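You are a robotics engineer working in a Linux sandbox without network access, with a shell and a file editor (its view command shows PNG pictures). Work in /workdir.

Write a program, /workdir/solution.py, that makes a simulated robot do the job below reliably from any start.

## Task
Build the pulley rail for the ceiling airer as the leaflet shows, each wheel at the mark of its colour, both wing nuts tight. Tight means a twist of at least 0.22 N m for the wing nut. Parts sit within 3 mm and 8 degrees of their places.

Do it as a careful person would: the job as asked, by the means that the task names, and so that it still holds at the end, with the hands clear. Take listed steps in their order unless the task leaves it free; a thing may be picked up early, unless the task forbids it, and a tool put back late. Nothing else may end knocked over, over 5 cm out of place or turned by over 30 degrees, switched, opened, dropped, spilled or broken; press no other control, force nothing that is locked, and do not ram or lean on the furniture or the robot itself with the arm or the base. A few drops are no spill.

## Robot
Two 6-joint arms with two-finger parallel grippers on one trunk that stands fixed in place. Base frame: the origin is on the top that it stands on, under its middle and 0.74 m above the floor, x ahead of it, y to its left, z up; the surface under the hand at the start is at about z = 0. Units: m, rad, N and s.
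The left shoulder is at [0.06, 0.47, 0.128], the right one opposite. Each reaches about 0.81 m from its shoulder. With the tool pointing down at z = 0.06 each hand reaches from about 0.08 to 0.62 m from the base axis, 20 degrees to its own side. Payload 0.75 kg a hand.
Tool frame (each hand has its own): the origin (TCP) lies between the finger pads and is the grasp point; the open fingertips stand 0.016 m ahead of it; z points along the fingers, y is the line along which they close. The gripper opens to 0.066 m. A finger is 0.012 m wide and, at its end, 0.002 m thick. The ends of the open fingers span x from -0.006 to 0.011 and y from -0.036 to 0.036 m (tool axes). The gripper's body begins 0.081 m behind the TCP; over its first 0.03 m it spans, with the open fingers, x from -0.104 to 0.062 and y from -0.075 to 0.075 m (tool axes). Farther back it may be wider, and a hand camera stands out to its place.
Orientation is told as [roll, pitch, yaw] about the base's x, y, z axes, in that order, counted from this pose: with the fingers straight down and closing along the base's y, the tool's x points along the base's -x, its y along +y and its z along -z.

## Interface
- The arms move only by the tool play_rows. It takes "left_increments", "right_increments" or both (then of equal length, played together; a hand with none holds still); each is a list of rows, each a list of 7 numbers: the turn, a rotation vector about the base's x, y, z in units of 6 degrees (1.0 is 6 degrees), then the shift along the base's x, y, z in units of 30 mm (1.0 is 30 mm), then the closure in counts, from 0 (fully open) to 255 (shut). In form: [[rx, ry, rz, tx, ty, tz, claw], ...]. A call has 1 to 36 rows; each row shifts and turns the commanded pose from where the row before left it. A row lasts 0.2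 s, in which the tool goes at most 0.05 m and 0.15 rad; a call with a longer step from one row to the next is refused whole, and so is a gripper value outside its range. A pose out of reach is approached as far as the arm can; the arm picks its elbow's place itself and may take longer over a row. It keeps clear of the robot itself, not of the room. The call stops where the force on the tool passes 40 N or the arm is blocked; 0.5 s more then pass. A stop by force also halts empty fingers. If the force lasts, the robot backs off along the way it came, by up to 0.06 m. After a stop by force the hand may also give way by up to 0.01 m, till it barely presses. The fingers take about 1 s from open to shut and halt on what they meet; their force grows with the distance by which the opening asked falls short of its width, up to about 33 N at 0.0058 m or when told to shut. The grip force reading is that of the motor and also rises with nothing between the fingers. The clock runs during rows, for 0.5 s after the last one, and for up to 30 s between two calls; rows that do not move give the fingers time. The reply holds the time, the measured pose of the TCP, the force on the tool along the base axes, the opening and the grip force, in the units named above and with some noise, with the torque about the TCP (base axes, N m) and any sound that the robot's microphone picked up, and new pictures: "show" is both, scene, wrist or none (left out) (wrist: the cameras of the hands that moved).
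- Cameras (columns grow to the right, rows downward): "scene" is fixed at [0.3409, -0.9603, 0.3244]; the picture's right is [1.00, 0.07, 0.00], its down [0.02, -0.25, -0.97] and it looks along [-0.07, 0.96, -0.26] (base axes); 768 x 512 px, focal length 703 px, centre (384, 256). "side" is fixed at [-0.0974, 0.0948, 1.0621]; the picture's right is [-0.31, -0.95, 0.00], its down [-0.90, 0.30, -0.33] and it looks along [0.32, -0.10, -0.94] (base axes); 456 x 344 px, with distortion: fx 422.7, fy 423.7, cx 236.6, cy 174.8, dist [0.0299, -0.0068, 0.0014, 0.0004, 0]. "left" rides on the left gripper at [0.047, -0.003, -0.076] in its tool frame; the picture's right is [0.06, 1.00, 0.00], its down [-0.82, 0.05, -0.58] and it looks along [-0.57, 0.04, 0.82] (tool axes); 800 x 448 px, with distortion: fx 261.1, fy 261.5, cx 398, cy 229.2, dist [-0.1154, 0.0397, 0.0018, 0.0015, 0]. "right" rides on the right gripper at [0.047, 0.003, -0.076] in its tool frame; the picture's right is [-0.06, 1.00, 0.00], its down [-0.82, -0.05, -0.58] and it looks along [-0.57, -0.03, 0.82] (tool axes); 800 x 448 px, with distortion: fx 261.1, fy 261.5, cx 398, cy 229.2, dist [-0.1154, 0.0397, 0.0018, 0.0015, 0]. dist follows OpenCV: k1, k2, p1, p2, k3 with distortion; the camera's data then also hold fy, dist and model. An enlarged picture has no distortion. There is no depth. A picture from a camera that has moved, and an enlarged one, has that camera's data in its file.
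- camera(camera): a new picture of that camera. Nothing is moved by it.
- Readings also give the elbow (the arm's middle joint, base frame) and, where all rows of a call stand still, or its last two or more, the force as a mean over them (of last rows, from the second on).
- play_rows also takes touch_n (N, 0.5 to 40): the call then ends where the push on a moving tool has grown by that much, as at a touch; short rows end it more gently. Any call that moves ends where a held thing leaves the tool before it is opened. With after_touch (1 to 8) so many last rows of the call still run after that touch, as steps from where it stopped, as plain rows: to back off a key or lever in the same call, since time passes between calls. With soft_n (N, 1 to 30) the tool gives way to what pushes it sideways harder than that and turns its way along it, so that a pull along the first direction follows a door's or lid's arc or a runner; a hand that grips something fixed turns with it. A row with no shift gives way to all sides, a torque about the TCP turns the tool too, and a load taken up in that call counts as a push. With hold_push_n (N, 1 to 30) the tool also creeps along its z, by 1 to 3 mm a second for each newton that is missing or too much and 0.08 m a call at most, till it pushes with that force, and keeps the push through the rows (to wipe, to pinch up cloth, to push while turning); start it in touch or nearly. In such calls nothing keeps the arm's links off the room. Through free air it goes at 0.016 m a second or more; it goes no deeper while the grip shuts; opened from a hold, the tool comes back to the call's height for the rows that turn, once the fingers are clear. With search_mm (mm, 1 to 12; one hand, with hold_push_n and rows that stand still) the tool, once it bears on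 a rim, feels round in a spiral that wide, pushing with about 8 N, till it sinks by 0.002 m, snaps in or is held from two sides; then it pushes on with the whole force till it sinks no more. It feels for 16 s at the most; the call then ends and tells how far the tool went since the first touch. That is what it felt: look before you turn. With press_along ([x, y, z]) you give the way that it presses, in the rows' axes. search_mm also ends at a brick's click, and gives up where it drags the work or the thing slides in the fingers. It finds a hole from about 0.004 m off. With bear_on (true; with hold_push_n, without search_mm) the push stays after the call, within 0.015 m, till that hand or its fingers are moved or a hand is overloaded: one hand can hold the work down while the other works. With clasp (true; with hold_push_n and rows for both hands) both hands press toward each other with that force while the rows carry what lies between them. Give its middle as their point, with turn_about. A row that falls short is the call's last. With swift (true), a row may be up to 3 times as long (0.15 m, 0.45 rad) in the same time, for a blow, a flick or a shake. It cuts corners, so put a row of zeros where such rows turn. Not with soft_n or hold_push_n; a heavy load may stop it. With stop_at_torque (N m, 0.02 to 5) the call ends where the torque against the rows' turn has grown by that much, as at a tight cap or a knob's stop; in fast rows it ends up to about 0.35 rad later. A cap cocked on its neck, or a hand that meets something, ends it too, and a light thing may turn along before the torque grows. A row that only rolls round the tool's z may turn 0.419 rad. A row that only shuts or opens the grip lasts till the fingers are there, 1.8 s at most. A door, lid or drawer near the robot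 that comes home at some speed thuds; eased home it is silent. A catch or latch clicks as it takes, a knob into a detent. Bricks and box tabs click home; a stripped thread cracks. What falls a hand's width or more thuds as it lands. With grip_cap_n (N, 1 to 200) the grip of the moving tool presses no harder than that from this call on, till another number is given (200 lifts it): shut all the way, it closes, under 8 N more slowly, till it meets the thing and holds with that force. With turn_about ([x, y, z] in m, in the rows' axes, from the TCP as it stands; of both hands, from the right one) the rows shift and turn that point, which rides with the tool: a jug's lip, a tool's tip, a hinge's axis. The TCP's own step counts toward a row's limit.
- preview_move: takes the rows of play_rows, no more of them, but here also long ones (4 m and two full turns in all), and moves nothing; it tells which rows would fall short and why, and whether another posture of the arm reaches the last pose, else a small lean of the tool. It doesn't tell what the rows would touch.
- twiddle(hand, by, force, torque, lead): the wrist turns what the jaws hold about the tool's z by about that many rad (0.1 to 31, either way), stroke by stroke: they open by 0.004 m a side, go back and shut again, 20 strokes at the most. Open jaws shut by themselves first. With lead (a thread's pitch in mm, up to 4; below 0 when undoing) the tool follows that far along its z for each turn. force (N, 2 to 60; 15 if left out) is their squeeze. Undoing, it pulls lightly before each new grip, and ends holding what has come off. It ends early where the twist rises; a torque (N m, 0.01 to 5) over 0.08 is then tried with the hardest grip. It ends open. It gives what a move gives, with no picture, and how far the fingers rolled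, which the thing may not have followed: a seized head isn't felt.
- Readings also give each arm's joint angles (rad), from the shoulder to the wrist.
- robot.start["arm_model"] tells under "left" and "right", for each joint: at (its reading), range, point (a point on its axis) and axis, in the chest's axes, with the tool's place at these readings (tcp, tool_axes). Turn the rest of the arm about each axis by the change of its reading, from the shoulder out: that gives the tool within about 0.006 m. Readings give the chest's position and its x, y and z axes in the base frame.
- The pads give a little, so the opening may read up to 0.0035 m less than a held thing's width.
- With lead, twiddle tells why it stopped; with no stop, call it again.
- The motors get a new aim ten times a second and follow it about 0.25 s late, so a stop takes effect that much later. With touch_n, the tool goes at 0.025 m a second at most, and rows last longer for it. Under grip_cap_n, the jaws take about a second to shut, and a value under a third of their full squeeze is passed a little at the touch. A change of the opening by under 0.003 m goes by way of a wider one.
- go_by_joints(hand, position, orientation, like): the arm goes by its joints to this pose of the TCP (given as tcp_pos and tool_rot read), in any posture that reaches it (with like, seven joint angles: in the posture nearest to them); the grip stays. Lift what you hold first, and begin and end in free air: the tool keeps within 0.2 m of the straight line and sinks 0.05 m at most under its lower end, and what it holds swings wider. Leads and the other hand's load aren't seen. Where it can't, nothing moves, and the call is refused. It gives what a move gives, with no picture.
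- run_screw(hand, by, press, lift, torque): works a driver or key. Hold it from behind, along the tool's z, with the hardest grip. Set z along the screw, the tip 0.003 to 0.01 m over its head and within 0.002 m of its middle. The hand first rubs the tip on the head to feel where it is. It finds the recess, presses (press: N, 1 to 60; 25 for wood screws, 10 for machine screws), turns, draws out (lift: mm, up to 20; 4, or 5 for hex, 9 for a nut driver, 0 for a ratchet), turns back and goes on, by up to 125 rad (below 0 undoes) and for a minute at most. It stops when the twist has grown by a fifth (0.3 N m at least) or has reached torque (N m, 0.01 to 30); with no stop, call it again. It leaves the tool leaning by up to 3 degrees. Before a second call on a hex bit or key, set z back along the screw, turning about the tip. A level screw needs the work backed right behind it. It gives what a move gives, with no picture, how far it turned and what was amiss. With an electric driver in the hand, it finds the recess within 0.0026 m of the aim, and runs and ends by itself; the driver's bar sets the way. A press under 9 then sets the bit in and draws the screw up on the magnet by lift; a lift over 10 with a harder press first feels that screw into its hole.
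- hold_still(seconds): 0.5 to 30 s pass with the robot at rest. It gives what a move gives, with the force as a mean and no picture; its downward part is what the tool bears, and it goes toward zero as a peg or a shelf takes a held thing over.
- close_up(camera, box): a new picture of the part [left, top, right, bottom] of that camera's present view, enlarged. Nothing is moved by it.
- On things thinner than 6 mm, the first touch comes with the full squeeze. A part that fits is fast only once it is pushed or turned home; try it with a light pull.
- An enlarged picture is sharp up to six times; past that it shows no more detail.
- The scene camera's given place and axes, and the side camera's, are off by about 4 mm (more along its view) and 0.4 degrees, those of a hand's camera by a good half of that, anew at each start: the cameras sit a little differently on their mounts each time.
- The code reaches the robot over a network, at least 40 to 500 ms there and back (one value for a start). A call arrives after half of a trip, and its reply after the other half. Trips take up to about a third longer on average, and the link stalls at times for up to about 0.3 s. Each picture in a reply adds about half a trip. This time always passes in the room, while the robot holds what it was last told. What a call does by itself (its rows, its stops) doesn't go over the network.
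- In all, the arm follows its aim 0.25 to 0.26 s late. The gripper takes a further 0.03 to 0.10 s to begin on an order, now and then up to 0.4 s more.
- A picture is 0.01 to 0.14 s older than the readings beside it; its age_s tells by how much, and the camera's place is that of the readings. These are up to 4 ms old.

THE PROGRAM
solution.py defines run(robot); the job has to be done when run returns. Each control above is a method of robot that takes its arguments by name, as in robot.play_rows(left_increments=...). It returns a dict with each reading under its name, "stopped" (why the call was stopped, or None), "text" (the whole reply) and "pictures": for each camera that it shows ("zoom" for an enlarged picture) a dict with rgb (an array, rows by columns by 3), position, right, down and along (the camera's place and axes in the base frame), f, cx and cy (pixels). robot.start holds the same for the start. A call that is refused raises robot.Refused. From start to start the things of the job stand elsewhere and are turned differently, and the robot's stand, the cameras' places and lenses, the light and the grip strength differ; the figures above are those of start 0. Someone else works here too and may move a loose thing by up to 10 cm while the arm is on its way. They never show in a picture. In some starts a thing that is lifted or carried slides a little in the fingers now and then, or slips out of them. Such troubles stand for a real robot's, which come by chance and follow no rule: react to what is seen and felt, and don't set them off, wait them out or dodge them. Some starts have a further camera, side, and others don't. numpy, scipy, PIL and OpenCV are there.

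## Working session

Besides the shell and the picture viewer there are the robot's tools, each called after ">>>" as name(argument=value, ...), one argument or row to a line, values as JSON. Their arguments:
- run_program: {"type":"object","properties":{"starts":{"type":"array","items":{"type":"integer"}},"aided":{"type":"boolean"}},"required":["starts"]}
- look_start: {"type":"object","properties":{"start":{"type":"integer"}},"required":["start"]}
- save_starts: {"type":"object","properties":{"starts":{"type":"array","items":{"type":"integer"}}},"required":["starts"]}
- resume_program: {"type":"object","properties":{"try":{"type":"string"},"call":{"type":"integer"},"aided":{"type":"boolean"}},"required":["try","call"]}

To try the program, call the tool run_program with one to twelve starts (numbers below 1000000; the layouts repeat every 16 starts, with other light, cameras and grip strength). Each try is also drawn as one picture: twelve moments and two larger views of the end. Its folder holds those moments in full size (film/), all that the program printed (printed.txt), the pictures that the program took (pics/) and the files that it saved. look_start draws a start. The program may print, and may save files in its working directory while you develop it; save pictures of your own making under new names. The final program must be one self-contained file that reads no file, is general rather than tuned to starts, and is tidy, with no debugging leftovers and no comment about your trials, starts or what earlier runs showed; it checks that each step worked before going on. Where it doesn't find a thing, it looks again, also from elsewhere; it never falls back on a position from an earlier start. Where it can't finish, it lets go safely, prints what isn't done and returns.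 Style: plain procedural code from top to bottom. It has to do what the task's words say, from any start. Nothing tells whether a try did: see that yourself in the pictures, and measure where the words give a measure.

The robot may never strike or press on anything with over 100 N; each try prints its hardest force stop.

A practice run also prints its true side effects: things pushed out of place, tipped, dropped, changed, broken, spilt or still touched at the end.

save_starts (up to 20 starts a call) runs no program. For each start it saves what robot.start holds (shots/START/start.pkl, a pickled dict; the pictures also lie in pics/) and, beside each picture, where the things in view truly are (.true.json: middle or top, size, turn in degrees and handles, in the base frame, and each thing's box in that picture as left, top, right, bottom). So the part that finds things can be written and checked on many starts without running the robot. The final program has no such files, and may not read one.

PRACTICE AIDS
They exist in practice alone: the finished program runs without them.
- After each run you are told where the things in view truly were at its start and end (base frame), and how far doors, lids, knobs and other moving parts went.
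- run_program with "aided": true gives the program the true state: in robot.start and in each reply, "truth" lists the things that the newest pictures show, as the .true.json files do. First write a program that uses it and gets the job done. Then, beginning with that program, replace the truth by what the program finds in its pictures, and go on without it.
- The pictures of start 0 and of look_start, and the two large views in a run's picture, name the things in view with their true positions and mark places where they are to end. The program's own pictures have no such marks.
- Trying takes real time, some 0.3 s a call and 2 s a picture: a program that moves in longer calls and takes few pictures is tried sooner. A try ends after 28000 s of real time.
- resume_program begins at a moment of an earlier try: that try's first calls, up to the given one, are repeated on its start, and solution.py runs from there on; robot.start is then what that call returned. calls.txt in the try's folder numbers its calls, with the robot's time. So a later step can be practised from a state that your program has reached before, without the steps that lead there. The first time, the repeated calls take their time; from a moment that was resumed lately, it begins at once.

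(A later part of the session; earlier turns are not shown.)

```bash
cd /workdir && cat src/g_calib.py src/h_see.py src/i_world.py
```

```text
# ---------------------------------------------------------------- learning the arms' errors
# One filter holds both arms' errors and the places (x, y, yaw) of the rail and of the plate on its rest.

SLOTS = {'left': slice(0, 15), 'right': slice(15, 30), 'rail': slice(30, 33), 'plate': slice(33, 36)}


def start_filter(job):
    spread = [0.04] * 6 + [0.003] * 3 + [0.003] * 3 + [0.0022] * 3
    job['state'], job['covariance'] = np.zeros(36), np.diag(np.square(spread * 2 + [0.1] * 6))
    for hand, arm in job['arms'].items():
        arm['errors'] = job['state'][SLOTS[hand]]


def bar_pose(job, name, state=None):
    x, y, yaw = (job['state'] if state is None else state)[SLOTS[name]]
    return pose((0, 0, yaw), (x, y, PLATE_REST if name == 'plate' else 0))


def loosen(job, name, shift, turn):
    """Allows for a bar having been pushed."""
    job['covariance'][SLOTS[name], SLOTS[name]] += np.diag(np.square([shift, shift, turn]))


def with_slack(information, spread, T=np.eye(4)):
    """Weakens a fit by an unknown small turn and shift, taken about the pose T in the thing's frame."""
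    G = np.zeros((6, 6))
    G[:3, :3] = G[3:, 3:] = T[:3, :3]
    G[3:, :3] = np.cross(T[:3, 3], T[:3, :3].T).T
    G = G * spread
    return information - information @ G @ np.linalg.solve(np.eye(6) + G.T @ information @ G, G.T @ information)


def learn(job, predict, seen, information):
    """Corrects the filter by a pose that was seen, unless that pose is far from what the filter allows."""
    state, P = job['state'].copy(), job['covariance']
    values, vectors = np.linalg.eigh(information)
    root = (vectors * np.sqrt(np.maximum(values, 0))).T
    for _ in range(2):
        miss = root @ step_between(seen, predict(state))
        J = np.stack([root @ step_between(seen, predict(state + d)) - miss for d in np.eye(36) * 1e-6], 1) * 1e6
        S = J @ P @ J.T + np.eye(6)
        gain, surprise = np.linalg.solve(S, J @ P).T, J @ (state - job['state']) - miss
        state = job['state'] + gain @ surprise
    misfit = surprise @ np.linalg.solve(S, surprise)
    if misfit < 60:
        job['state'][:], job['covariance'] = state, P - gain @ S @ gain.T
    return misfit


def in_camera(arm, pic, place, state):
    return inv(true_camera(arm, pic, state[SLOTS[arm['hand']]])) @ place(state)


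def expected(job, arm, pic, place):
    """Where in the camera a thing at place(state) should lie, and how unsure that is."""
    guess = in_camera(arm, pic, place, job['state'])
    J = np.stack([step_between(guess, in_camera(arm, pic, place, job['state'] + d)) for d in np.eye(36) * 1e-6], 1)
    return guess, np.sqrt(np.maximum(np.diag(J @ job['covariance'] @ J.T), 0)) * 1e6


def learn_from(job, arm, pic, seen, information, place):
    """The same for a thing on the table, whose pose is place(state)."""
    information = with_slack(information / (8 if 'dist' in pic else 3), [0.002] * 3 + [0.0004] * 3,
                             inv(seen) @ inv(true_mount(arm)))
    return learn(job, partial(in_camera, arm, pic, place), seen, information)


def learn_fingers(job, arm, pic):
    seen, share, information = locate(pic, lambda eye: finger_outline(pic['gap']), inv(true_mount(arm)),
                                      [0.006] * 3 + [0.005] * 3, 0.008, 0.006)
    if share > 0.6:
        learn(job, lambda state: inv(true_mount(arm, state[SLOTS[arm['hand']]])), seen,
              with_slack(information / 3, [0.001] * 3 + [0.0002] * 3))
    return share > 0.6

# ---------------------------------------------------------------- finding things on the table

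def from_above(arm, pic, z, cell):
    """The picture laid flat at height z: colours relative to the table's, what is in sight, the grid's corner."""
    camera = true_camera(arm, pic)
    reach = 1.35 * camera[2, 3]
    corner = np.round((camera[:2, 3] - reach) / cell) * cell
    steps = np.arange(int(2 * reach / cell)) * cell
    x, y = np.meshgrid(corner[0] + steps, corner[1] + steps, indexing='ij')
    points = apply(inv(camera), np.stack([x, y, np.full_like(x, z)], -1))
    uv = project(pic, points).astype(np.float32)
    clear = (~behind_fingers(arm, pic)).astype(np.uint8)
    clear[:2] = clear[-2:] = clear[:, :2] = clear[:, -2:] = 0
    sight = (cv2.remap(clear, uv, None, cv2.INTER_NEAREST) > 0) & (points[..., 2] > 0.02)
    sight &= np.hypot(x - camera[0, 3], y - camera[1, 3]) < reach
    return cv2.remap(tones(pic), uv, None, cv2.INTER_LINEAR), sight, corner


def log_colours(rgb):
    mix = np.array([[1 / 3, 1 / 3, 1 / 3], [1, -1, 0], [0, 1, -1]], np.float32)
    return cv2.transform(np.log(rgb.astype(np.float32) + 12), mix)


def tones(pic):
    """Brightness, redness and yellowness, each counted from that of the table top."""
    if 'tones' not in pic:
        colours = log_colours(cv2.GaussianBlur(pic['rgb'], (0, 0), 0.6))
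        sample = colours[:170:3, ::3].reshape(-1, 3)
        wood = sample[(sample[:, 0] > 4.2) & (sample[:, 1] + sample[:, 2] > 0.12) & (np.abs(sample[:, 1:]).max(1) < 0.5)]
        table = np.median(wood if len(wood) > 100 else sample, axis=0)
        for _ in range(4):
            like = sample[np.linalg.norm((sample - table) / (0.35, 0.07, 0.07), axis=1) < 1]
            table = like.mean(0) if len(like) else table
        pic['tones'] = colours - table
    return pic['tones']


def near_tone(tone, middle, spread):
    return np.exp(-0.5 * (((tone - np.float32(middle)) / np.float32(spread)) ** 2).sum(-1))


def rough_bar(arm, pic, name):
    """Where a box the size of the rail or the plate best covers that bar's colour: x, y, yaw, score."""
    cell = 0.004
    length, width, z = (0.36, 0.06, RAIL_TOP) if name == 'rail' else (0.32, 0.052, PLATE_REST + PLATE_THICK)
    tone, sight, corner = from_above(arm, pic, z, cell)
    if name == 'rail':
        like = (tone[..., 1] + tone[..., 2] < -0.2) & (tone[..., 1] > -0.4) & (tone[..., 0] > -0.8)
    else:
        like = (tone[..., 1] < -0.4) & (tone[..., 2] < -0.05) & (tone[..., 2] > -0.55)
    like, other = (like & sight).astype(np.float32), (~like & sight).astype(np.float32)
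    x, y = np.meshgrid(*[np.arange(-52, 53) * cell] * 2, indexing='ij')
    best = (0, 0, 0, -1)
    for yaw in np.radians(np.arange(-90, 90, 2.5)):
        along, across = np.abs(x * np.cos(yaw) + y * np.sin(yaw)), np.abs(y * np.cos(yaw) - x * np.sin(yaw))
        inside = ((along < length / 2) & (across < width / 2)).astype(np.float32)
        round_it = ((along < length / 2 + 0.02) & (across < width / 2 + 0.02)) - inside
        score = (cv2.filter2D(like, -1, inside - 1.5 * round_it, borderType=cv2.BORDER_CONSTANT)
                 - 0.5 * cv2.filter2D(other, -1, inside, borderType=cv2.BORDER_CONSTANT)) / inside.sum()
        i, j = np.unravel_index(score.argmax(), score.shape)
        if score[i, j] > best[3]:
            best = (corner[0] + i * cell, corner[1] + j * cell, yaw, score[i, j])
    return best


def bar_outline(job, name):
    return plate_outline if name == 'plate' else lambda eye: rail_outline(eye, job['fitted'])


def turn_grid(spread, step):
    counts = np.minimum(np.round(np.asarray(spread) / step), 1).astype(int)
    axes = [np.linspace(-s, s, 2 * n + 1) * n for s, n in zip(spread, counts)]
    return [(a, b, c) for a in axes[0] for b in axes[1] for c in axes[2]]


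def find_bar(job, arm, pic, name):
    """Looks for the rail or the plate all over a wide picture; if it is not where the filter has it, starts anew."""
    x, y, yaw, score = rough_bar(arm, pic, name)
    if score < 0.3:
        return False
    view, blind, fits = inv(true_camera(arm, pic)), behind_fingers(arm, pic), []
    for turn in (0, np.pi) if name == 'rail' else (0,):
        guess = view @ pose((0, 0, yaw + turn), (x, y, PLATE_REST if name == 'plate' else 0))
        fits.append(locate(pic, bar_outline(job, name), guess, [0.06] * 3 + [0.02] * 3, 0.03, 0.022, blind,
                           turn_grid((0.06, 0.06, 0.025), 0.02), (7, 5, 4, 3, 2, 2)) + (yaw + turn,))
    seen, share, information, yaw = max(fits, key=lambda fit: fit[1])
    job['dbg'] = (round(score, 2), [round(f[1], 2) for f in fits])  #D
    if share < 0.6:
        return False
    if name in job['found'] and learn_from(job, arm, pic, seen, information, partial(bar_pose, job, name)) < 60:
        return True
    job['found'].add(name)
    job['state'][SLOTS[name]] = x, y, yaw
    job['covariance'][SLOTS[name]] = job['covariance'][:, SLOTS[name]] = 0
    loosen(job, name, 0.1, 0.3)
    return learn_from(job, arm, pic, seen, information, partial(bar_pose, job, name)) < 60


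def follow_bar(job, arm, pic, name, least=100):
    """Fits the rail or the plate near where the filter has it; returns its pose in the camera, or None."""
    place, blind, outline = partial(bar_pose, job, name), behind_fingers(arm, pic), bar_outline(job, name)
    guess, spread = expected(job, arm, pic, place)
    if len(in_picture(pic, guess, outline(inv(guess)[:3, 3]), blind)[0]) < least:
        return None
    span = min(3 * spread[3:].max() + 0.002, 0.04)
    seen, share, information = locate(pic, outline, guess, 3 * spread + ([0.005] * 3 + [0.002] * 3), span, span / 2,
                                      blind, turn_grid(1.5 * spread[:3], (0.04, 0.03, 0.02)))
    job['dbg'] = (round(share, 2),)  #D
    if share < 0.58:
        return None
    m = learn_from(job, arm, pic, seen, information, place)
    job['dbg'] = (round(share, 2), round(m))  #D
    return seen if m < 60 else None


def wood(tone):
    return np.linalg.norm(tone / np.float32((0.6, 0.13, 0.14)), axis=2) < 1


def blobs(arm, pic):
    """The small patches of a wide picture that are not table: place, weight, and likeness to each kind of part."""
    cell = 0.0015
    tone, sight, corner = from_above(arm, pic, 0.01, cell)
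    eye = true_camera(arm, pic)[:3, 3]
    bare = (wood(tone) & sight).astype(np.float32)
    tone = tone - cv2.blur(tone * bare[..., None], (45, 45)) / (cv2.blur(bare, (45, 45))[..., None] + 0.02)
    odd = np.linalg.norm(tone / np.float32((0.42, 0.12, 0.13)), axis=2) > 1
    square, found = np.ones((3, 3), np.uint8), []
    border = cv2.dilate((~sight).astype(np.uint8), square) > 0
    masks = [(odd, [kind for kind in LOOKS if kind != 'washer'])]
    masks += [((tone[..., 1] > level) & (tone[..., 2] > 0.02), ['washer']) for level in (0.26, 0.33)]
    for mask, kinds in masks:
        mask = cv2.morphologyEx((mask & sight).astype(np.uint8), cv2.MORPH_CLOSE, square)
        count, labels, stats, _ = cv2.connectedComponentsWithStats(mask)
        for k in set(range(1, count)) - set(labels[border]):
            if not 60e-6 < stats[k, 4] * cell ** 2 < 3500e-6:
                continue
            cells = np.argwhere(labels == k)
            middle, sides, _ = cv2.minAreaRect(cells.astype(np.int32))
            place, (width, length) = corner + np.array(middle) * cell, np.sort(sides) + 1
            slant = np.linalg.norm(place - eye[:2]) / eye[2]
            look = np.r_[width * cell * 1000, length * cell * 1000 - 14 * slant, len(cells) / (width * length),
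                         tone[labels == k].mean(0)]
            likeness = {kind: 1 / (1 + (((look - np.array(LOOKS[kind])[:, 0]) / np.array(LOOKS[kind])[:, 1]) ** 2)
                                   .sum() / 8) ** 3 for kind in kinds}
            if max(likeness.values()) > 0.02:
                found.append((place, 1 / (0.15 + slant ** 2), likeness))
    return found


def things_in(views):
    """What stands on the table, gathered from pictures given as (arm, picture)."""
    groups = []
    for blob in sorted((blob for view in views for blob in blobs(*view)), key=lambda blob: -blob[1]):
        group = next((group for group in groups if np.linalg.norm(group[0][0] - blob[0]) < 0.016), None)
        groups.append([blob]) if group is None else group.append(blob)
    things = []
    for group in groups:
        weights = np.array([blob[1] for blob in group])
        scores = {kind: weights @ [blob[2].get(kind, 0) for blob in group] / (weights.sum() + 1) for kind in LOOKS}
        kind = max(scores, key=scores.get)
        things.append(dict(kind=kind, score=scores[kind], scores=scores,
                           place=weights @ [blob[0] for blob in group] / weights.sum(), yaw=0.0, z=None))
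    return [thing for thing in things if thing['score'] > 0.07]


def map_places():
    return MAP_CORNER + MAP_CELL * np.stack(np.meshgrid(*map(np.arange, MAP_SIZE), indexing='ij'), -1)


def chart(job, views):
    """Maps where the table is bare, and turns all that is not part of the job into obstacles (x, y, radius, top)."""
    places = map_places()
    bare, seen, pale = (np.zeros(MAP_SIZE) for _ in range(3))
    for arm, pic in views:
        tone, sight, corner = from_above(arm, pic, 0.0, MAP_CELL / 2)
        index = ((places - corner) / (MAP_CELL / 2))[..., ::-1].astype(np.float32)
        clean = cv2.morphologyEx((wood(tone) & sight).astype(np.uint8), cv2.MORPH_OPEN, np.ones((5, 5), np.uint8))
        white = sight & (tone[..., 0] > 0) & (tone[..., 1] + tone[..., 2] < -0.15)
        eye = true_camera(arm, pic)[:3, 3]
        weight = 1 / (0.15 + ((places - eye[:2]) ** 2).sum(2) / eye[2] ** 2)
        for total, mask in ((bare, clean), (seen, sight), (pale, white)):
            total += weight * cv2.remap(mask.astype(np.uint8), index, None, cv2.INTER_NEAREST)
    bare, seen, pale = bare > 0.3 * seen, seen > 0, pale > 0.2 * seen
    ours = np.zeros(MAP_SIZE, bool)
    for name, length, width in (('rail', 0.19, 0.04), ('plate', 0.2, 0.042)):
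        local = apply(inv(bar_pose(job, name)), np.dstack([places, np.zeros(MAP_SIZE)]))
        ours |= (np.abs(local[..., 0]) < length) & (np.abs(local[..., 1]) < width)
    for thing in job['things']:
        if thing['score'] > 0.12:
            near = np.linalg.norm(places - thing['place'], axis=2)
            ours |= near < (0.05 if thing['kind'] == 'washer' else 0.014 + shape_of(thing['kind'])['radius'])
    other = cv2.morphologyEx((seen & ~bare & ~ours).astype(np.uint8), cv2.MORPH_OPEN, np.ones((2, 2), np.uint8))
    # A large pale thing is a leaflet on its stand: it leans back from its near edge. All else is taken to be low.
    board = cv2.morphologyEx(other, cv2.MORPH_OPEN, np.ones((21, 21), np.uint8))
    count, labels = cv2.connectedComponents(board)
    board = np.isin(labels, [k for k in range(1, count) if pale[labels == k].mean() > 0.6])
    board = (cv2.dilate(board.astype(np.uint8), np.ones((7, 7), np.uint8)) & other) > 0
    depth = np.zeros(MAP_SIZE)
    for i in range(1, MAP_SIZE[0]):
        depth[i] = board[i] * (depth[i - 1] + MAP_CELL)
    tops = np.where(board, np.minimum(0.005 + 1.75 * depth, 0.28), 0.06)
    keep = (other > 0) & (np.indices(MAP_SIZE) % 2 == 0).all(0)
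    job['others'] = np.c_[places[keep], np.full(keep.sum(), 0.005), tops[keep]]
    job['charted'] = seen
    job['dbg'] = (bare, seen, other, tops)  #D


def shape_of(kind):
    return PARTS['wheel' if kind in COLOURS else kind]
```

```bash
cd /workdir && cat src/j_plan.py src/k_look.py
```

```text
# ---------------------------------------------------------------- choosing grasps and ways

def family(kind):
    return 'wheel' if kind in COLOURS else kind


def hold_of(kind, tilt):
    """The pose in the tool that a part gets when it is gripped with this tilt."""
    T = hand_pose((0, 0, 0), 0, tilt)
    dip = 0.0051 * np.sin(tilt) + 0.0054 * (np.cos(tilt) - 1)
    T[:3, 3] = (0.012 if kind == 'plate' else 0, 0, GRIP_HEIGHT[family(kind)] + dip) - T[:3, :3] @ PAD
    return inv(T)


def tool_at(hold, place, yaw):
    return pose((0, 0, yaw), place) @ inv(hold)


def open_gap(kind):
    return min(GRIP_WIDTH[family(kind)] + (0.018 if kind in ('bush', 'nut') else 0.014), FULL_GAP)


def gripper_points(gap):
    points = []
    for up in (0, 0.004, 0.009, 0.016, 0.026, 0.04, 0.06):
        for x in np.linspace(-0.001 - 0.35 * up, 0.0086 + 0.19 * up, 4):
            points += [(x, s * (gap / 2 + y), 0.0144 - up) for s in (1, -1) for y in (0, 0.0016 + 0.5 * up)]
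    points += [(x, y, -0.08) for x in (-0.035, 0, 0.035) for y in (-0.075, -0.05, 0.05, 0.075)]
    points += [(x, y, -0.08) for x in (-0.104, -0.07, 0.062) for y in (-0.03, 0, 0.03)]
    return np.array(points + [(x, y, -0.068) for x in (0.04, 0.06) for y in (-0.021, 0, 0.021)])


def obstacles(job, but=None):
    """Upright cylinders (x, y, radius, top): those known closely, and those known roughly."""
    close = [(*thing['place'], shape_of(thing['kind'])['radius'] + 0.004 * (thing['kind'] == 'bush') + 0.002,
              0.021) for thing in job['things'] if thing is not but]
    on_rail = [(x, y, radius, top) for places, radius, top in
               ((STUDS, 0.004, STUD_TOP), (AXLES, 0.004, AXLE_TOP), (PINS, 0.0025, PIN_TOP)) for x, y in places]
    on_rail += [(x, y, 0.012, RAIL_TOP) for x in np.linspace(-0.17, 0.17, 21) for y in (-0.017, 0.002, 0.021)]
    for kind, x, y, z in job['fitted']:
        if kind == 'plate':
            on_rail += [(x, 0, 0.026, z + PLATE_THICK) for x in np.linspace(-0.14, 0.14, 15)]
        else:
            on_rail.append((x, y, PARTS[kind]['radius'], z + PARTS[kind]['height']))
    on_rail = np.array(on_rail)
    on_rail[:, :2] = apply(bar_pose(job, 'rail'), on_rail[:, :3] * (1, 1, 0))[:, :2]
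    rest = [(*apply(bar_pose(job, 'plate'), (x, 0, 0))[:2], 0.029, 0.016) for x in np.linspace(-0.14, 0.14, 15)]
    rough = [(0, 0, 0.04, 1.0)] + [(*arm['shoulder'][:2], 0.07, 0.2) for arm in job['arms'].values()]
    return np.vstack([on_rail] + close + ([] if but == 'plate' else rest)), np.vstack([job['others'], rough])


def clearance(points, cylinders):
    middle = points[:, :2].mean(0)
    cylinders = cylinders[(np.linalg.norm(cylinders[:, :2] - middle, axis=1) < 0.24)
                          & (cylinders[:, 3] > points[:, 2].min() - 0.03)]
    if not len(cylinders):
        return 1.0
    x, y, radius, top = cylinders.T
    aside = np.hypot(points[:, :1] - x, points[:, 1:2] - y) - radius
    return np.maximum(aside, points[:, 2:] - top).min()


def crowding(points, close, rough):
    """A cost that grows as the points come near to obstacles."""
    tight, loose = clearance(points, close), clearance(points, rough)
    return 3 * max(1 - tight / 0.008, 0) ** 2 + 20 * (tight < 0) + 3 * max(1 - loose / 0.025, 0) ** 2


def strain(arm, T):
    """A cost that grows toward the ends of the arm's reach."""
    q = joints(arm, T)
    if not 0.58 < q[2] < 2.95 or q[1] > 1.15 or abs(q[3]) > 1.3 or not 0.35 < q[4] < 2.1 or abs(q[5]) > 2.8:
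        return np.inf
    return 0.05 * q[5] ** 2 + 0.1 * q[3] ** 2 + 2 * max(0.9 - q[2], 0) ** 2


def at_travel_height(T):
    return raised(T, max(TRAVEL_HEIGHT - T[2, 3], 0))


def ranked_yaws(arm, hold, place, gap, around, yaws=None):
    """The yaws with which the arm can hold a part at a place, as (cost, yaw), the best first."""
    points, ranked = gripper_points(gap), []
    for yaw in np.radians(np.arange(0, 360, 15)) if yaws is None else yaws:
        T = tool_at(hold, place, yaw)
        cost = max(strain(arm, T), strain(arm, at_travel_height(T)))
        if cost < np.inf:
            ranked.append((cost + crowding(apply(T, points), *around), yaw))
    return sorted(ranked) or [(np.inf, 0.0)]


def way_to(job, arm, goal, points=None):
    """Corners of the clearest way to a pose: up, across and down."""
    start, end = at_travel_height(where(arm)), at_travel_height(goal)
    points = gripper_points(arm['gap']) if points is None else points
    hub = (0.24, 0.2 * arm['side'], 0.13)
    ways = [[], [placed(end, start[:3, 3])], [placed(start, end[:3, 3])], [placed(start, hub), placed(end, hub)],
            [raised(start, 0.06), raised(end, 0.06)]]
    rough, best = obstacles(job)[1], (np.inf, [])
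    for number, corners in enumerate(ways):
        chain = [start] + corners + [end]
        poses = [T for a, b in zip(chain, chain[1:]) for T in between(arm, a, b)]
        cost = 0.05 * number + max(3 * max(1 - clearance(apply(T, points), rough) / 0.02, 0) ** 2
                                   + 10 * (joints(arm, T)[2] < 0.45) for T in poses)
        best = min(best, (cost, corners), key=lambda item: item[0])
        if cost < 0.3:
            break
    return [start] + best[1] + [end, goal]


def placed(T, place):
    T = T.copy()
    T[:3, 3] = place
    return T


def can_go(job, arm, poses):
    """Asks the robot whether it can keep clear of itself at the end of this way."""
    aims = route(arm, [aim_for(arm, T) for T in poses])
    chain = [arm['aim']] + aims[::-1][::len(aims) // 30 + 1][::-1]
    reply = job['robot'].preview_move(**{arm['hand'] + '_increments': rows_of(chain, arm['claw'])})
    job['trace'].append('' if 'every row is in reach' in reply['text'] else reply['text'][:300])  #D
    return 'every row is in reach' in reply['text']


def tilt_cost(tilt):
    return 2 * tilt + 3 * (tilt > 0.35)


def plan_transfer(job, thing, seat):
    """Ways to bring a part to its seat, the best first: (cost, arm, tilt, yaws to pick it, who takes it over)."""
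    kind = thing['kind']
    gap, place = open_gap(kind), np.r_[thing['place'], thing['z'] or 0]
    at_pick, at_seat = obstacles(job, thing), seat_obstacles(job, seat)
    yaws = thing['yaw'] + np.array([0, np.pi]) if kind == 'nut' and thing['z'] is not None else None
    picks, fits = [], {}
    for arm in job['arms'].values():
        for tilt in (0, 0.17, 0.33, 0.46, 0.6, 0.75):
            hold = hold_of(kind, tilt)
            picks.append((arm, tilt, ranked_yaws(arm, hold, place, gap, at_pick, yaws)))
            if tilt < (0.1 if kind == 'nut' else 0.35):
                fits[arm['hand'], tilt] = ranked_yaws(arm, hold, seat_place(job, seat), gap, at_seat)[0][0]
    taker = min(fits, key=lambda key: fits[key] + tilt_cost(key[1]))
    plans = []
    for arm, tilt, ranked in picks:
        direct, indirect = fits.get((arm['hand'], tilt), np.inf), 1 + fits[taker] + tilt_cost(taker[1])
        for cost, yaw in ranked[:6]:
            plans.append((cost + tilt_cost(tilt) + min(direct, indirect), arm, tilt, yaw,
                          None if direct <= indirect else job['arms'][taker[0]]))
    return sorted((plan for plan in plans if plan[0] < np.inf), key=lambda plan: plan[0])


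def seat_place(job, seat):
    return apply(bar_pose(job, 'rail'), seat[1:])


def seat_obstacles(job, seat):
    """The obstacles round a seat, without the pin itself and what is already on it."""
    close, rough = obstacles(job)
    own = (np.linalg.norm(close[:, :2] - seat_place(job, seat)[:2], axis=1) < 1e-4) | (close[:, 3] <= seat[3] + 1e-4)
    return close[~own], rough


def handover_spot(job, giver, taker, kind, hold):
    """A clear place on the table, and a yaw, at which one hand can leave a part for the other."""
    close, rough = obstacles(job)
    solid, spots = np.vstack([close, rough]), []
    for x in np.arange(0.1, 0.46, 0.015):
        for y in np.arange(-0.2, 0.21, 0.015):
            room = (np.hypot(solid[:, 0] - x, solid[:, 1] - y) - solid[:, 2]).min()
            far = np.linalg.norm(taker['shoulder'][:2] - (x, y))
            if room > shape_of(kind)['radius'] + 0.012:
                spots.append((30 * max(0.055 - room, 0) + 15 * max(far - 0.52, 0) + 0.5 * abs(y) + 5 * max(0.16 - x, 0)
                              + 15 * max(np.linalg.norm(giver['shoulder'][:2] - (x, y)) - 0.52, 0), x, y))
    best = (np.inf, None, 0.0)
    for cost, x, y in sorted(spots)[:40]:
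        if cost > best[0]:
            break
        for give, yaw in ranked_yaws(giver, hold, (x, y, 0), open_gap(kind), (close, rough))[:4 if kind == 'nut' else 1]:
            take = ranked_yaws(taker, hold_of(kind, 0), (x, y, 0), open_gap(kind), (close, rough),
                               yaw + np.array([0, np.pi]) if kind == 'nut' else None)[0][0]
            best = min(best, (cost + give + take, np.array([x, y, 0]), yaw), key=lambda item: item[0])
    return best[1:]

# ---------------------------------------------------------------- looking

def noted(arm, pic):
    """A picture, with what the hand was doing when it was taken."""
    pic = dict(pic, gap=arm['gap'], load=None)
    if arm['holds']:
        pic['load'] = apply(arm['holds']['pose'], hull_of(arm['holds']['kind']))
    return pic


def hull_of(kind):
    if kind == 'plate':
        return np.array([(x, y, z) for x in np.linspace(-0.16, 0.16, 33) for y in (-0.027, 0.027) for z in (0, 0.004)])
    part = shape_of(kind)
    return np.vstack([arc((0, 0, z), 0.001 + part['radius'] + 0.004 * (kind == 'bush' and z == 0), 16)[:, :3]
                      for z in (0, part['height'])])


def wide_picture(job, arm):
    return noted(arm, job['robot'].camera(camera=arm['hand'])['pictures'][arm['hand']])


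def enlarged(job, arm, middle, times):
    half = np.array([400, 224]) / times
    middle = np.clip(middle, half, (800, 448) - half)
    box = [int(v) for v in np.r_[middle - half, middle + half]]
    return noted(arm, job['robot'].close_up(camera=arm['hand'], box=box)['pictures']['zoom'])


def picture_of(job, arm, point, radius):
    """An enlarged picture of what lies within a radius of a point."""
    point = apply(inv(where(arm) @ true_mount(arm)), point)
    return enlarged(job, arm, project(arm['lens'], point), np.clip(224 * point[2] / (radius * arm['lens']['f']), 1.5, 5.5))


def view_from(job, arm, T):
    reply = move(job, arm, way_to(job, arm, T) if job['things'] else [T], rest=2, show='wrist')
    return noted(arm, reply['pictures'][arm['hand']])


def park(job, arm):
    if np.linalg.norm(where(arm)[:2, 3] - (0.22, 0.42 * arm['side'])) > 0.03:
        move(job, arm, way_to(job, arm, hand_pose((0.22, 0.42 * arm['side'], 0.2), 0)))


def take_turn(job, arm):
    """Gets the other arm out of the way."""
    for other in job['arms'].values():
        if other is not arm:
            park(job, other)


def see_bars(job, arm, pic):
    """Fits rail and plate in a wide picture; tells whether it showed the rail."""
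    shown = {}
    for name in ('rail', 'plate'):
        if name != 'plate' or job['plate_rests']:
            shown[name] = name in job['found'] and follow_bar(job, arm, pic, name) is not None
            if not shown[name] and name not in job['found']:
                shown[name] = find_bar(job, arm, pic, name)
            job['trace'].append((name[0], shown[name], job.pop('dbg', None)))  #D
    return shown['rail']


def calibrate(job, arm):
    """Learns how the camera sits on the hand, and the joints' offsets from several views of the rail."""
    side, views = arm['side'], []
    take_turn(job, arm)
    for x, y, z in ((0.28, 0.09, 0.22), (0.22, 0.06, 0.24), (0.34, 0.12, 0.22), (0.26, 0.16, 0.27)):
        set_gap(job, arm, 0.03)
        move(job, arm, [hand_pose((x, side * y, z), 0)])
        learn_fingers(job, arm, enlarged(job, arm, (398, 185), 3))
        set_gap(job, arm, FULL_GAP)
        views.append(wide_picture(job, arm))
        if find_bar(job, arm, views[-1], 'rail'):
            break
    else:
        raise Setback('the rail was not found')
    job['trace'].append(job.pop('dbg', None))  #D
    x, y, _ = job['state'][SLOTS['rail']]
    for dx, dy, z, yaw, tilt in ((0, 0.11, 0.13, 0, 0), (0, 0.14, 0.12, -1.57, 0), (0.03, 0.14, 0.13, 1.2, 0),
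                                 (-0.03, 0.09, 0.11, -0.9, 0.3)):
        for inward in (0, 0.03, 0.06, 0.09):
            T = hand_pose((x + dx, y + side * (dy + inward), z), side * yaw, tilt)
            if strain(arm, T) < np.inf:
                see_bars(job, arm, view_from(job, arm, T))
                break
    return views


def survey(job, arm, shift=0.0):
    """Wide pictures of this arm's side of the table."""
    take_turn(job, arm)
    stations = [(0.37, 0.11, 0.23, 0), (0.24, 0.08, 0.22, -0.1), (0.16, 0.15, 0.22, -0.45), (0.18, 0.3, 0.24, -0.3),
                (0.28, 0.28, 0.25, 0), (0.43, 0.25, 0.27, 0), (0.47, 0.38, 0.28, 0.1), (0.3, 0.46, 0.26, -0.1)]
    views = []
    for x, y, z, tilt in stations:
        views.append(view_from(job, arm, hand_pose((x - shift, arm['side'] * (y + shift), z), 0, tilt)))
        see_bars(job, arm, views[-1])
    return [(arm, pic) for pic in views]


def read_marks(job, views):
    """The colour of the mark at each axle."""
    samples = [[] for _ in AXLES]
    for arm, pic in views:
        T, blind = inv(true_camera(arm, pic)) @ bar_pose(job, 'rail'), behind_fingers(arm, pic)
        for found, (x, _) in zip(samples, AXLES):
            uv = in_picture(pic, T, line((x - 0.007, -0.02, RAIL_TOP), (x + 0.007, -0.02, RAIL_TOP), 5), blind)[1]
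            found += [tones(pic)[v, u, 1:] for u, v in uv.round().astype(int)]
    if not all(samples):
        raise Setback('the marks on the rail were not seen')
    hues = [np.arctan2(*(np.median(found, axis=0) + (0.11, 0.14))[::-1]) for found in samples]
    known = {colour: np.arctan2(LOOKS[colour][5][0] + 0.14, LOOKS[colour][4][0] + 0.11) for colour in COLOURS}
    job['trace'].append((np.round(hues, 2), known))  #D
    return min(permutations(COLOURS), key=lambda order: sum(wrap(h - known[c]) ** 2 for h, c in zip(hues, order)))


def outline_of(kind):
    return plate_outline if kind == 'plate' else nut_outline if kind == 'nut' else partial(round_outline, family(kind))


def see_part(job, arm, kind, T, span):
    """The pose of a part that stands within span of the pose T, or None."""
    part = shape_of(kind)
    pic = picture_of(job, arm, apply(T, (0, 0, part['height'] / 2)), part['radius'] + 0.006 + span)
    camera = true_camera(arm, pic)
    turns = [(0, 0, a) for a in np.arange(0, np.pi, 0.2)] if kind == 'nut' else [(0, 0, 0)]
    seen, share, _ = locate(pic, outline_of(kind), inv(camera) @ T, [0.02, 0.02, 3] + [span] * 2 + [0.01], span,
                            span / 2 + 0.002, behind_fingers(arm, pic), turns)
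    seen = camera @ seen
    job['trace'].append(('see', round(share, 2), ((seen - T)[:3, 3] * 1e3).round(1), np.degrees(seen[:2, 2]).round(1)))  #D
    return seen if share > 0.5 and seen[2, 2] > 0.995 else None


def see_held(job, arm):
    """Measures how the part lies in the fingers."""
    held = arm['holds']
    kind, mount = held['kind'], true_mount(arm)
    part = shape_of(kind)
    pic = picture_of(job, arm, apply(where(arm) @ held['pose'], (0, 0, part['height'] / 2)), part['radius'] + 0.009)
    pic['load'] = None
    turns = [(0, a, 0) for a in (0, -0.12, 0.12, -0.25, 0.25)]
    seen, share, _ = locate(pic, outline_of(kind), inv(mount) @ held['pose'], [0.03, 0.15, 0.1] + [0.005] * 3, 0.006,
                            0.005, behind_fingers(arm, pic), turns)
    job['trace'].append(('held', round(share, 2), (step_between(held['pose'], mount @ seen) * ([57.3] * 3 + [1e3] * 3)).round(1)))  #D
    if share > 0.45:
        held['pose'] = mount @ seen
    return share > 0.45


def see_rail(job, arm):
    """Brings the rail's place up to date from where the hand stands."""
    loosen(job, 'rail', 0.002, 0.008)
    seen = follow_bar(job, arm, enlarged(job, arm, (398, 135), 1.8), 'rail', 60)
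    job['trace'].append(('rail', job.pop('dbg', None)))  #D
    return seen is not None
```

```bash
cd /workdir && cat src/l_steps.py src/z_run.py ed.py k.py v.py x1.py x2.py lay.py; cat ba.py
```

```text
# ---------------------------------------------------------------- picking and placing

def upright_hold(arm, place, yaw):
    """The tool's pose that puts the held part upright at a place."""
    return tool_at(arm['holds']['pose'], place, yaw)


def part_pose(arm):
    return where(arm) @ arm['holds']['pose']


def still_held(arm):
    return abs(arm['gap'] - GRIP_WIDTH[family(arm['holds']['kind'])] + 0.001) < 0.0035


def carry(job, arm, goal):
    arrive(job, arm, way_to(job, arm, goal))
    if not still_held(arm):
        raise Setback('the %s slipped out of the fingers' % arm['holds']['kind'])


def let_go(job, arm):
    set_gap(job, arm, open_gap(arm['holds']['kind']))
    arm['holds'] = None
    move(job, arm, [raised(where(arm), 0.02), raised(at_travel_height(where(arm)), 0.01)])
    rebase(job, arm, aim_for(arm, where(arm)))


def pick(job, arm, thing, tilt, yaw):
    """Looks at a part, grips it and lifts it; False if it was not where it was thought to be."""
    kind = thing['kind']
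    hold, height = hold_of(kind, tilt), shape_of(kind)['height']
    place = np.r_[thing['place'], thing['z'] if thing['z'] is not None else PEG_HEIGHT * (kind == 'washer')]
    arm['claw'] = 255 * (1 - max(open_gap(kind), 0.04) / FULL_GAP)
    for span in (0.016, 0.008):
        over = raised(tool_at(hold, place, yaw), 0.05)
        arrive(job, arm, way_to(job, arm, over) if span > 0.01 else [over])
        seen = see_part(job, arm, kind, pose((0, 0, thing['yaw']), place), span)
        if seen is None:
            return False
        moved, place = np.linalg.norm(seen[:2, 3] - place[:2]), seen[:3, 3]
        thing['place'] = place[:2]
        if moved < 0.004:
            break
    goal = pose((0, 0, yaw), place)
    arm['claw'] = 255 * (1 - open_gap(kind) / FULL_GAP)
    settle(job, arm, hold, raised(goal, height + 0.007 - GRIP_HEIGHT[family(kind)]), 0.001)
    for _ in range(2):
        touched = lower(job, arm, hold, goal, touch_n=7)
        above = (where(arm) @ hold - goal)[2, 3]
        job['trace'].append(('at', ((where(arm) @ hold - goal)[:3, 3] * 1e3).round(1)))  #D
        if touched or above < 0.0012:
            break
    if above > 0.003:
        rise(job, arm, 0.05)
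        return False
    set_gap(job, arm, 0)
    arm['holds'] = dict(kind=kind, pose=inv(where(arm)) @ pose((0, 0, yaw), place))
    job['trace'].append(('gap', arm['gap']))  #D
    if not still_held(arm):
        let_go(job, arm)
        return False
    job['things'] = [other for other in job['things'] if other is not thing]
    rise(job, arm, 0.04)
    return True


def put_down(job, arm, place, yaw):
    """Stands the held part on the table."""
    kind = arm['holds']['kind']
    carry(job, arm, upright_hold(arm, place + (0, 0, 0.04), yaw))
    see_held(job, arm)
    hold, goal = arm['holds']['pose'], pose((0, 0, yaw), place)
    settle(job, arm, hold, raised(goal, 0.002), 0.003)
    lower(job, arm, hold, raised(goal, -0.008), step=0.0015, touch_n=4)
    job['trace'].append(('down', (part_pose(arm)[2, 3] * 1e3).round(1)))  #D
    place = part_pose(arm)[:2, 3]
    let_go(job, arm)
    job['things'].append(dict(kind=kind, score=1.0, scores={kind: 1.0}, place=place, yaw=yaw, z=0.0))


def pin_top(seat):
    return STUD_TOP if seat[1:3] in STUDS else PIN_TOP if seat[1:3] in PINS else AXLE_TOP


def line_up(job, arm, seat, yaw, first):
    """Brings the held part just over its pin, by what the hand's camera shows of both."""
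    over = (seat[0], seat[1], seat[2], pin_top(seat))
    goal = upright_hold(arm, seat_place(job, over) + (0, 0, 0.024), yaw)
    if first:
        carry(job, arm, goal)
    else:
        arrive(job, arm, [goal])
    if not see_rail(job, arm) or not see_held(job, arm):
        return False
    return settle(job, arm, arm['holds']['pose'], pose((0, 0, yaw), seat_place(job, over) + (0, 0, 0.001)), 0.0006)


def push_on(job, arm, seat, yaw):
    """Slides the held part down its pin; tells whether it got to its seat."""
    goal, top = pose((0, 0, yaw), seat_place(job, seat)), pin_top(seat) - seat[3]
    height, stalls = top + 0.004, 0
    while stalls < 2:
        before, entering = height, height > top - 0.003
        touched = lower(job, arm, arm['holds']['pose'], raised(goal, top - 0.006 if entering else -0.005),
                        step=0.0015 if entering else 0.003, touch_n=5 + 4 * stalls)
        height = (part_pose(arm) - goal)[2, 3]
        job['trace'].append(('Z' if touched else 'z', ((part_pose(arm) - goal)[:3, 3] * 1e3).round(1)))  #D
        if height < 0.0015:
            return True
        stalls += height > before - 0.002 or touched
    return False


def insert(job, arm, seat):
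    kind = arm['holds']['kind']
    yaw = ranked_yaws(arm, arm['holds']['pose'], seat_place(job, seat), open_gap(kind), seat_obstacles(job, seat))[0][1]
    job['trace'].append(('yaw', round(np.degrees(wrap(yaw - job['state'][32])))))  #D
    for attempt in range(5):
        if line_up(job, arm, seat, yaw, attempt == 0) and push_on(job, arm, seat, yaw):
            let_go(job, arm)
            job['fitted'].append((family(kind),) + seat[1:])
            see_part(job, arm, kind, pose(shift=seat_place(job, seat)), 0.004)
            return
        rise(job, arm, max(pin_top(seat) - part_pose(arm)[2, 3], 0) + 0.025)
    raise Setback('the %s does not go on its pin' % kind)


def fetch(job, seat, wanted):
    """Gets a part for a seat into a hand that can fit it, by way of the table if need be."""
    kind = seat[0]
    for _ in range(6):
        likely = sorted((thing for thing in job['things'] if thing['kind'] == kind), key=lambda t: -t['score'])[:wanted]
        if not likely:
            raise Setback('no %s was found' % kind)
        thing = max(likely, key=lambda t: t['place'][1] + (t['z'] is not None))
        for _, arm, tilt, yaw, taker in plan_transfer(job, thing, seat)[:12]:
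            take_turn(job, arm)
            grasp = tool_at(hold_of(kind, tilt), np.r_[thing['place'], 0.02], yaw)
            if can_go(job, arm, way_to(job, arm, grasp)):
                break
        else:
            raise Setback('the %s is out of reach' % kind)
        say(job, kind, thing['place'].round(3), arm['hand'], tilt, round(np.degrees(yaw)), round(_, 2), 'over' if taker else '')  #D
        if not pick(job, arm, thing, tilt, yaw):
            raise Setback('the %s was not picked' % kind)
        if taker is None:
            return arm
        put_down(job, arm, *handover_spot(job, arm, taker, kind, arm['holds']['pose']))
    raise Setback('no %s could be fetched' % kind)


def say(job, *words):  #D
    print('   ', ' '.join(str(t) for t in job['trace']).replace('np.float64', '').replace('np.float32', '').replace('array', '').replace("'", '').replace(', ', ',').replace('  ', ' '))  #D
    job['trace'].clear()  #D
    print('[%d]' % (len(LOG) - 1), *words)  #D


def prepare(robot):
    job = dict(robot=robot, arms={hand: make_arm(robot.start, hand) for hand in ('left', 'right')}, found=set(),
               fitted=[], things=[], others=np.zeros((0, 4)), plate_rests=True)
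    job['trace'] = []  #D
    start_filter(job)
    for arm in job['arms'].values():
        rebase(job, arm, hand_pose((0.22, 0.42 * arm['side'], 0.22), 0))
    views = []
    for arm in job['arms'].values():
        views += [(arm, pic) for pic in calibrate(job, arm)]
        views += survey(job, arm)
        move(job, arm, [hand_pose((0.22, 0.42 * arm['side'], 0.22), 0)])
        say(job, 'calibrated', np.degrees(arm['errors'][:6]).round(1))  #D
    job['things'] = things_in(views)
    chart(job, views)
    job['marks'] = read_marks(job, views)
    say(job, job['marks'], [(t['kind'], round(float(t['score']), 2)) for t in job['things']])  #D
    return job


def seats_of(job):
    """The leaflet's steps; each seat is a kind of part and its place on the rail."""
    def leftmost_first(kind, places, z):
        return sorted(((kind, x, y, z) for x, y in places), key=lambda seat: -seat_place(job, seat)[1])
    return (leftmost_first('spacer', STUDS, RAIL_TOP) + leftmost_first('roller', PINS, RAIL_TOP)
            + leftmost_first('bush', AXLES, RAIL_TOP)
            + [(colour, x, y, RAIL_TOP + 0.002) for colour, (x, y) in zip(job['marks'], AXLES)])


def run(robot):
    robot = Rec(robot)  #D
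    job = prepare(robot)
    seats = seats_of(job)
    try:
        for number, seat in enumerate(seats):
            checkpoint(job, number)  #D
            insert(job, fetch(job, seat, sum(other[0] == seat[0] for other in seats[number:])), seat)
        checkpoint(job, len(seats))  #D
    except Setback as setback:
        say(job, 'Not done:', setback)
def sub(f,a,b):
    s=open('/workdir/src/'+f).read(); assert s.count(a)==1,(f,a,s.count(a)); open('/workdir/src/'+f,'w').write(s.replace(a,b))
def setdef(f,name,text):
    """replaces a top-level function"""
    import re
    s=open('/workdir/src/'+f).read(); a=s.index('def %s('%name); m=re.search(r'\n\n\n(?=\S)',s[a:]); b=a+m.start() if m else len(s.rstrip())
    open('/workdir/src/'+f,'w').write(s[:a]+text.strip('\n')+s[b:] if text.strip() else s[:a]+s[b:].lstrip('\n'))
from dev import *
import glob as _g
for _f in sorted(_g.glob('/workdir/src/[a-y]_*.py')): exec(compile(open(_f).read(),_f,'exec'))
from k import *
def ck(d,n):
    job,c=pickle.load(open(f'{d}/ck%02d.pkl'%n,'rb'))
    for h,a in job['arms'].items(): a['errors']=job['state'][SLOTS[h]]
    return job
def zooms(d):
    """pictures with the call number and the last reading before"""
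    L=readlog(d); out=[]; last=None
    files={tuple(np.round(json.load(open(f))['position'],6))+(round(json.load(open(f))['f'],2),):f[:-5] for f in glob.glob(d+'/pics/*zoom.json')}
    fs=sorted(glob.glob(d+'/pics/*zoom.png')); k=0
    for i,(n,a,r,t) in enumerate(L):
        if 'left_tcp_pos' in r: last=r
        if n=='close_up':
            p=load(fs[k]); k+=1
            p.update(r['pictures']['zoom']); p['hand']=a['camera']; p['call']=i; p['load']=None; p['last']=last
            if a['camera'] in('left','right'): p['gap']=last[a['camera']+'_finger_gap']
            out.append(p)
    return out
def show(p,T,S,scale=2,blind=None,gain=1.0,reach=4):
    im=cv2.resize((255*(p['rgb'][:,:,::-1]/255.)**(1/gain)).astype(np.uint8),None,fx=scale,fy=scale,interpolation=cv2.INTER_CUBIC)
    S,uv,n=in_picture(p,T,S,blind); off,st=nearest_edges(p,uv,n,reach)
    for q,nn,o,s in zip(uv,n,off,st):
        a=(q+.5)*scale-.5; b=a+nn*o*scale*5
        cv2.line(im,tuple((a*16).astype(int)),tuple((b*16).astype(int)),(0,0,255) if s>0.12 else (255,0,0),1,cv2.LINE_AA,4)
        cv2.circle(im,tuple((a*16).astype(int)),20,(0,255,0),-1,cv2.LINE_AA,4)
    return im
def run(robot):
    job=resume(robot,'009_start1/ck00.pkl')
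    L,R=job['arms']['left'],job['arms']['right']
    rail=bar_pose(job,'rail'); out=[]
    def shot(arm,name,point,rad,T):
        move(job,arm,way_to(job,arm,T),rest=3)
        p=picture_of(job,arm,point,rad); p['name']=name; p['hand']=arm['hand']; p['cam']=true_camera(arm,p); out.append(p)
    def over(point,yaw,z,tilt=0,back=0.02):
        T=hand_pose(np.r_[point[:2],z],yaw,tilt); T[:3,3]+=back*np.array([np.cos(yaw),np.sin(yaw),0]); return T
    for x,yaw in ((-0.15,0),(-0.15,-1.57),(-0.15,-2.7),(-0.096,-0.8),(-0.064,0),(-0.032,-2.4),(0,-1.0)):
        pt=apply(rail,(x,0,0.012)); shot(L,'rail',pt,0.042,over(pt,yaw,0.065))
    pt=apply(bar_pose(job,'plate'),(-0.135,0,0.004)); 
    shot(L,'plate',pt,0.036,over(pt,0,0.06,0,0.0))
    pt=apply(bar_pose(job,'plate'),(-0.1,0,0.004)); 
    shot(L,'plate',pt,0.036,over(pt,-0.8,0.06,0,0.0))
    park(job,L)
    for x,yaw in ((0.15,0),(0.15,1.57),(0.15,2.7),(0.096,0.8),(0.064,0),(0.032,2.4)):
        pt=apply(rail,(x,0,0.012)); shot(R,'rail',pt,0.042,over(pt,yaw,0.065))
    nuts=[t for t in job['things'] if t['kind']=='nut']; print([t['place'] for t in nuts])
    pt=np.r_[nuts[0]['place'],0.01]
    for yaw in (-1.2,-0.6,0,0.6,1.2,1.8,2.4):
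        shot(R,'nut',pt,0.024,over(pt,yaw,0.045,0,0.0))
    shot(R,'nut',pt,0.024,over(pt,0.8,0.045,0,0.045))
    for yaw in (-0.5,0,0.5,1.0):
        T=hand_pose(pt+(0,0,0.028),yaw,0.7); 
        if strain(R,T)<np.inf: shot(R,'nut',pt,0.024,T)
    w=[t for t in job['things'] if t['kind']=='washer'][0]; pt=np.r_[w['place'],0.014]
    shot(R,'washer',pt,0.03,over(pt,0.3,0.055,0,0.0))
    pickle.dump((out,rail,bar_pose(job,'plate'),pt,nuts),open('P.pkl','wb'))
def run(robot):
    job=resume(robot,'011_start4/ck00.pkl')
    L=job['arms']['left']
    W=np.array([0.02, 0.04, 0.028, 0.012, -0.020, 0.018])
    def show(tag): print(tag,((joints(L,L['aim'])-joints(L,L['read']))*1e3).round(0),((L['aim']-L['read'])[:3,3]*1e3).round(1),np.degrees(rotvec(L['aim']@inv(L['read']))).round(2),round(where(L)[2,3]*1e3,1),job['robot'].last['left_contact_force'])
    def arrive(T):
        w=forward(L,joints(L,T)-W); play(job,L,route(L,[w])+[w,w]+between(L,w,T,least=5)+[T])
    T=hand_pose((0.30,0.14,0.045),-0.9)@np.eye(4); T[:3,3]=(0.29,0.17,0.045); T[:2,3]=(0.30,0.315)
    T[:2,3]=(0.39,0.09); T[:2,3]=(0.25,0.13)
    T=hand_pose((0.27,0.16,0.045),-0.9)
    move(job,L,way_to(job,L,T)[:-1]); set_gap(job,L,0.01)
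    T=as_read(L,T)
    for touches in ((5,),(5,),(5,9),(12,)):
        arrive(T); show('free')
        for f in touches:
            r=play(job,L,between(L,L['aim'],raised(L['aim'],-0.05),0.004),touch_n=f); show('touch%d %s'%(f,r['stopped'][8:16]))
            play(job,L,[L['aim']]*3); show('  rest')
    arrive(T); show('free')
    q=joints(L,L['aim']); out=[]
    for d in [1]*8+[-1]*22+[2]*12:
        q[0]+=d/1000; play(job,L,between(L,L['aim'],forward(L,q),least=2)); out.append(round((q[0]-joints(L,L['read'])[0])*1e3,1))
    print([float(v) for v in out])
import json,glob,pickle,sys
import numpy as np
for i in range(16):
    s=pickle.load(open(f'shots/{i}/start.pkl','rb'))
    th={}
    for f in glob.glob(f'shots/{i}/pics/*.true.json'):
        for t in json.load(open(f))['things']:
            th[(t['name'],tuple(t['centre']))]=t
    print(i,'L',s['left_tcp_pos'],'R',s['right_tcp_pos'],'chest',s['chest position'], 'scene',s['pictures']['scene']['position'])
    out=[]
    for k in sorted(th):
        t=th[k]
        n=t['name'].split()
        nm=n[0] if 'wheel' in n else n[-1]
        out.append(f"{nm}({t['centre'][0]:.3f},{t['centre'][1]:.3f}"+(f",{t['yaw']:.0f})" if nm in('rail','plate','nut') else ')'))
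    print('   ',' '.join(out))
from v import *
def bundle(pics,Ts,model,par,free,reaches=(6,4,3,2,2),psig=(0.01,0.003),blinds=None,verbose=True):
    """model(par,eye)->(samples with visibility weight); par in mm"""
    par=dict(par); T0=[T.copy() for T in Ts]; Ts=[T.copy() for T in Ts]; n=len(pics); m=len(free)
    for reach in reaches:
        rows=[];res=[];W=[]
        for k,(p,T) in enumerate(zip(pics,Ts)):
            eye=inv(T)[:3,3]; S=model(par,eye); S=np.c_[S,np.arange(len(S))]
            S=S[S[:,6]>0]; S2,uv,nn=in_picture(p,T,S,blinds[k] if blinds else None); idx=S2[:,7].astype(int)
            off,st=nearest_edges(p,uv,nn,reach); J=np.zeros((len(uv),6*n+m))
            for j,d in enumerate(np.eye(6)*1e-6): J[:,6*k+j]=((project(p,apply(stepped(T,d),S2[:,:3]))-uv)*nn).sum(1)*1e6
            for j,name in enumerate(free):
                q=dict(par); q[name]+=1e-3; J[:,6*n+j]=((project(p,apply(T,model(q,eye)[idx,:3]))-uv)*nn).sum(1)*1e3
            rows.append(J); res.append(off); W.append(S2[:,6]*st**2/(st**2+0.12**2))
        J=np.vstack(rows); r=np.concatenate(res); W=np.concatenate(W); sc=max(reach/3,0.6)
        spring=np.r_[np.tile([psig[0]**-2]*3+[psig[1]**-2]*3,n),[1.0]*m]; x=np.zeros(6*n+m)
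        x0=np.r_[np.concatenate([step_between(a,b) for a,b in zip(T0,Ts)]),np.zeros(m)]
        for _ in range(5):
            w=W/(1+((r-J@x)/sc)**2)/(2*sc)**2; H=J.T@(w[:,None]*J)+np.diag(spring)
            x=np.linalg.solve(H,J.T@(w*r)-spring*x0)
        Ts=[stepped(T,x[6*k:6*k+6]) for k,T in enumerate(Ts)]
        for j,name in enumerate(free): par[name]+=x[6*n+j]
    sd=np.sqrt(np.diag(np.linalg.inv(H)))[6*n:]
    if verbose: print({a:(round(float(par[a]),2),round(float(s),2)) for a,s in zip(free,sd)},'med',np.median(abs(r-J@x)).round(2))
    return par,Ts
def vis(S,eye,solids):
    S=np.c_[S,np.arange(len(S))]; keep=np.zeros(len(S)); keep[unhidden(S,eye,solids)[:,7].astype(int)]=1
    S=S[:,:7].copy(); S[:,6]*=keep; return S
```

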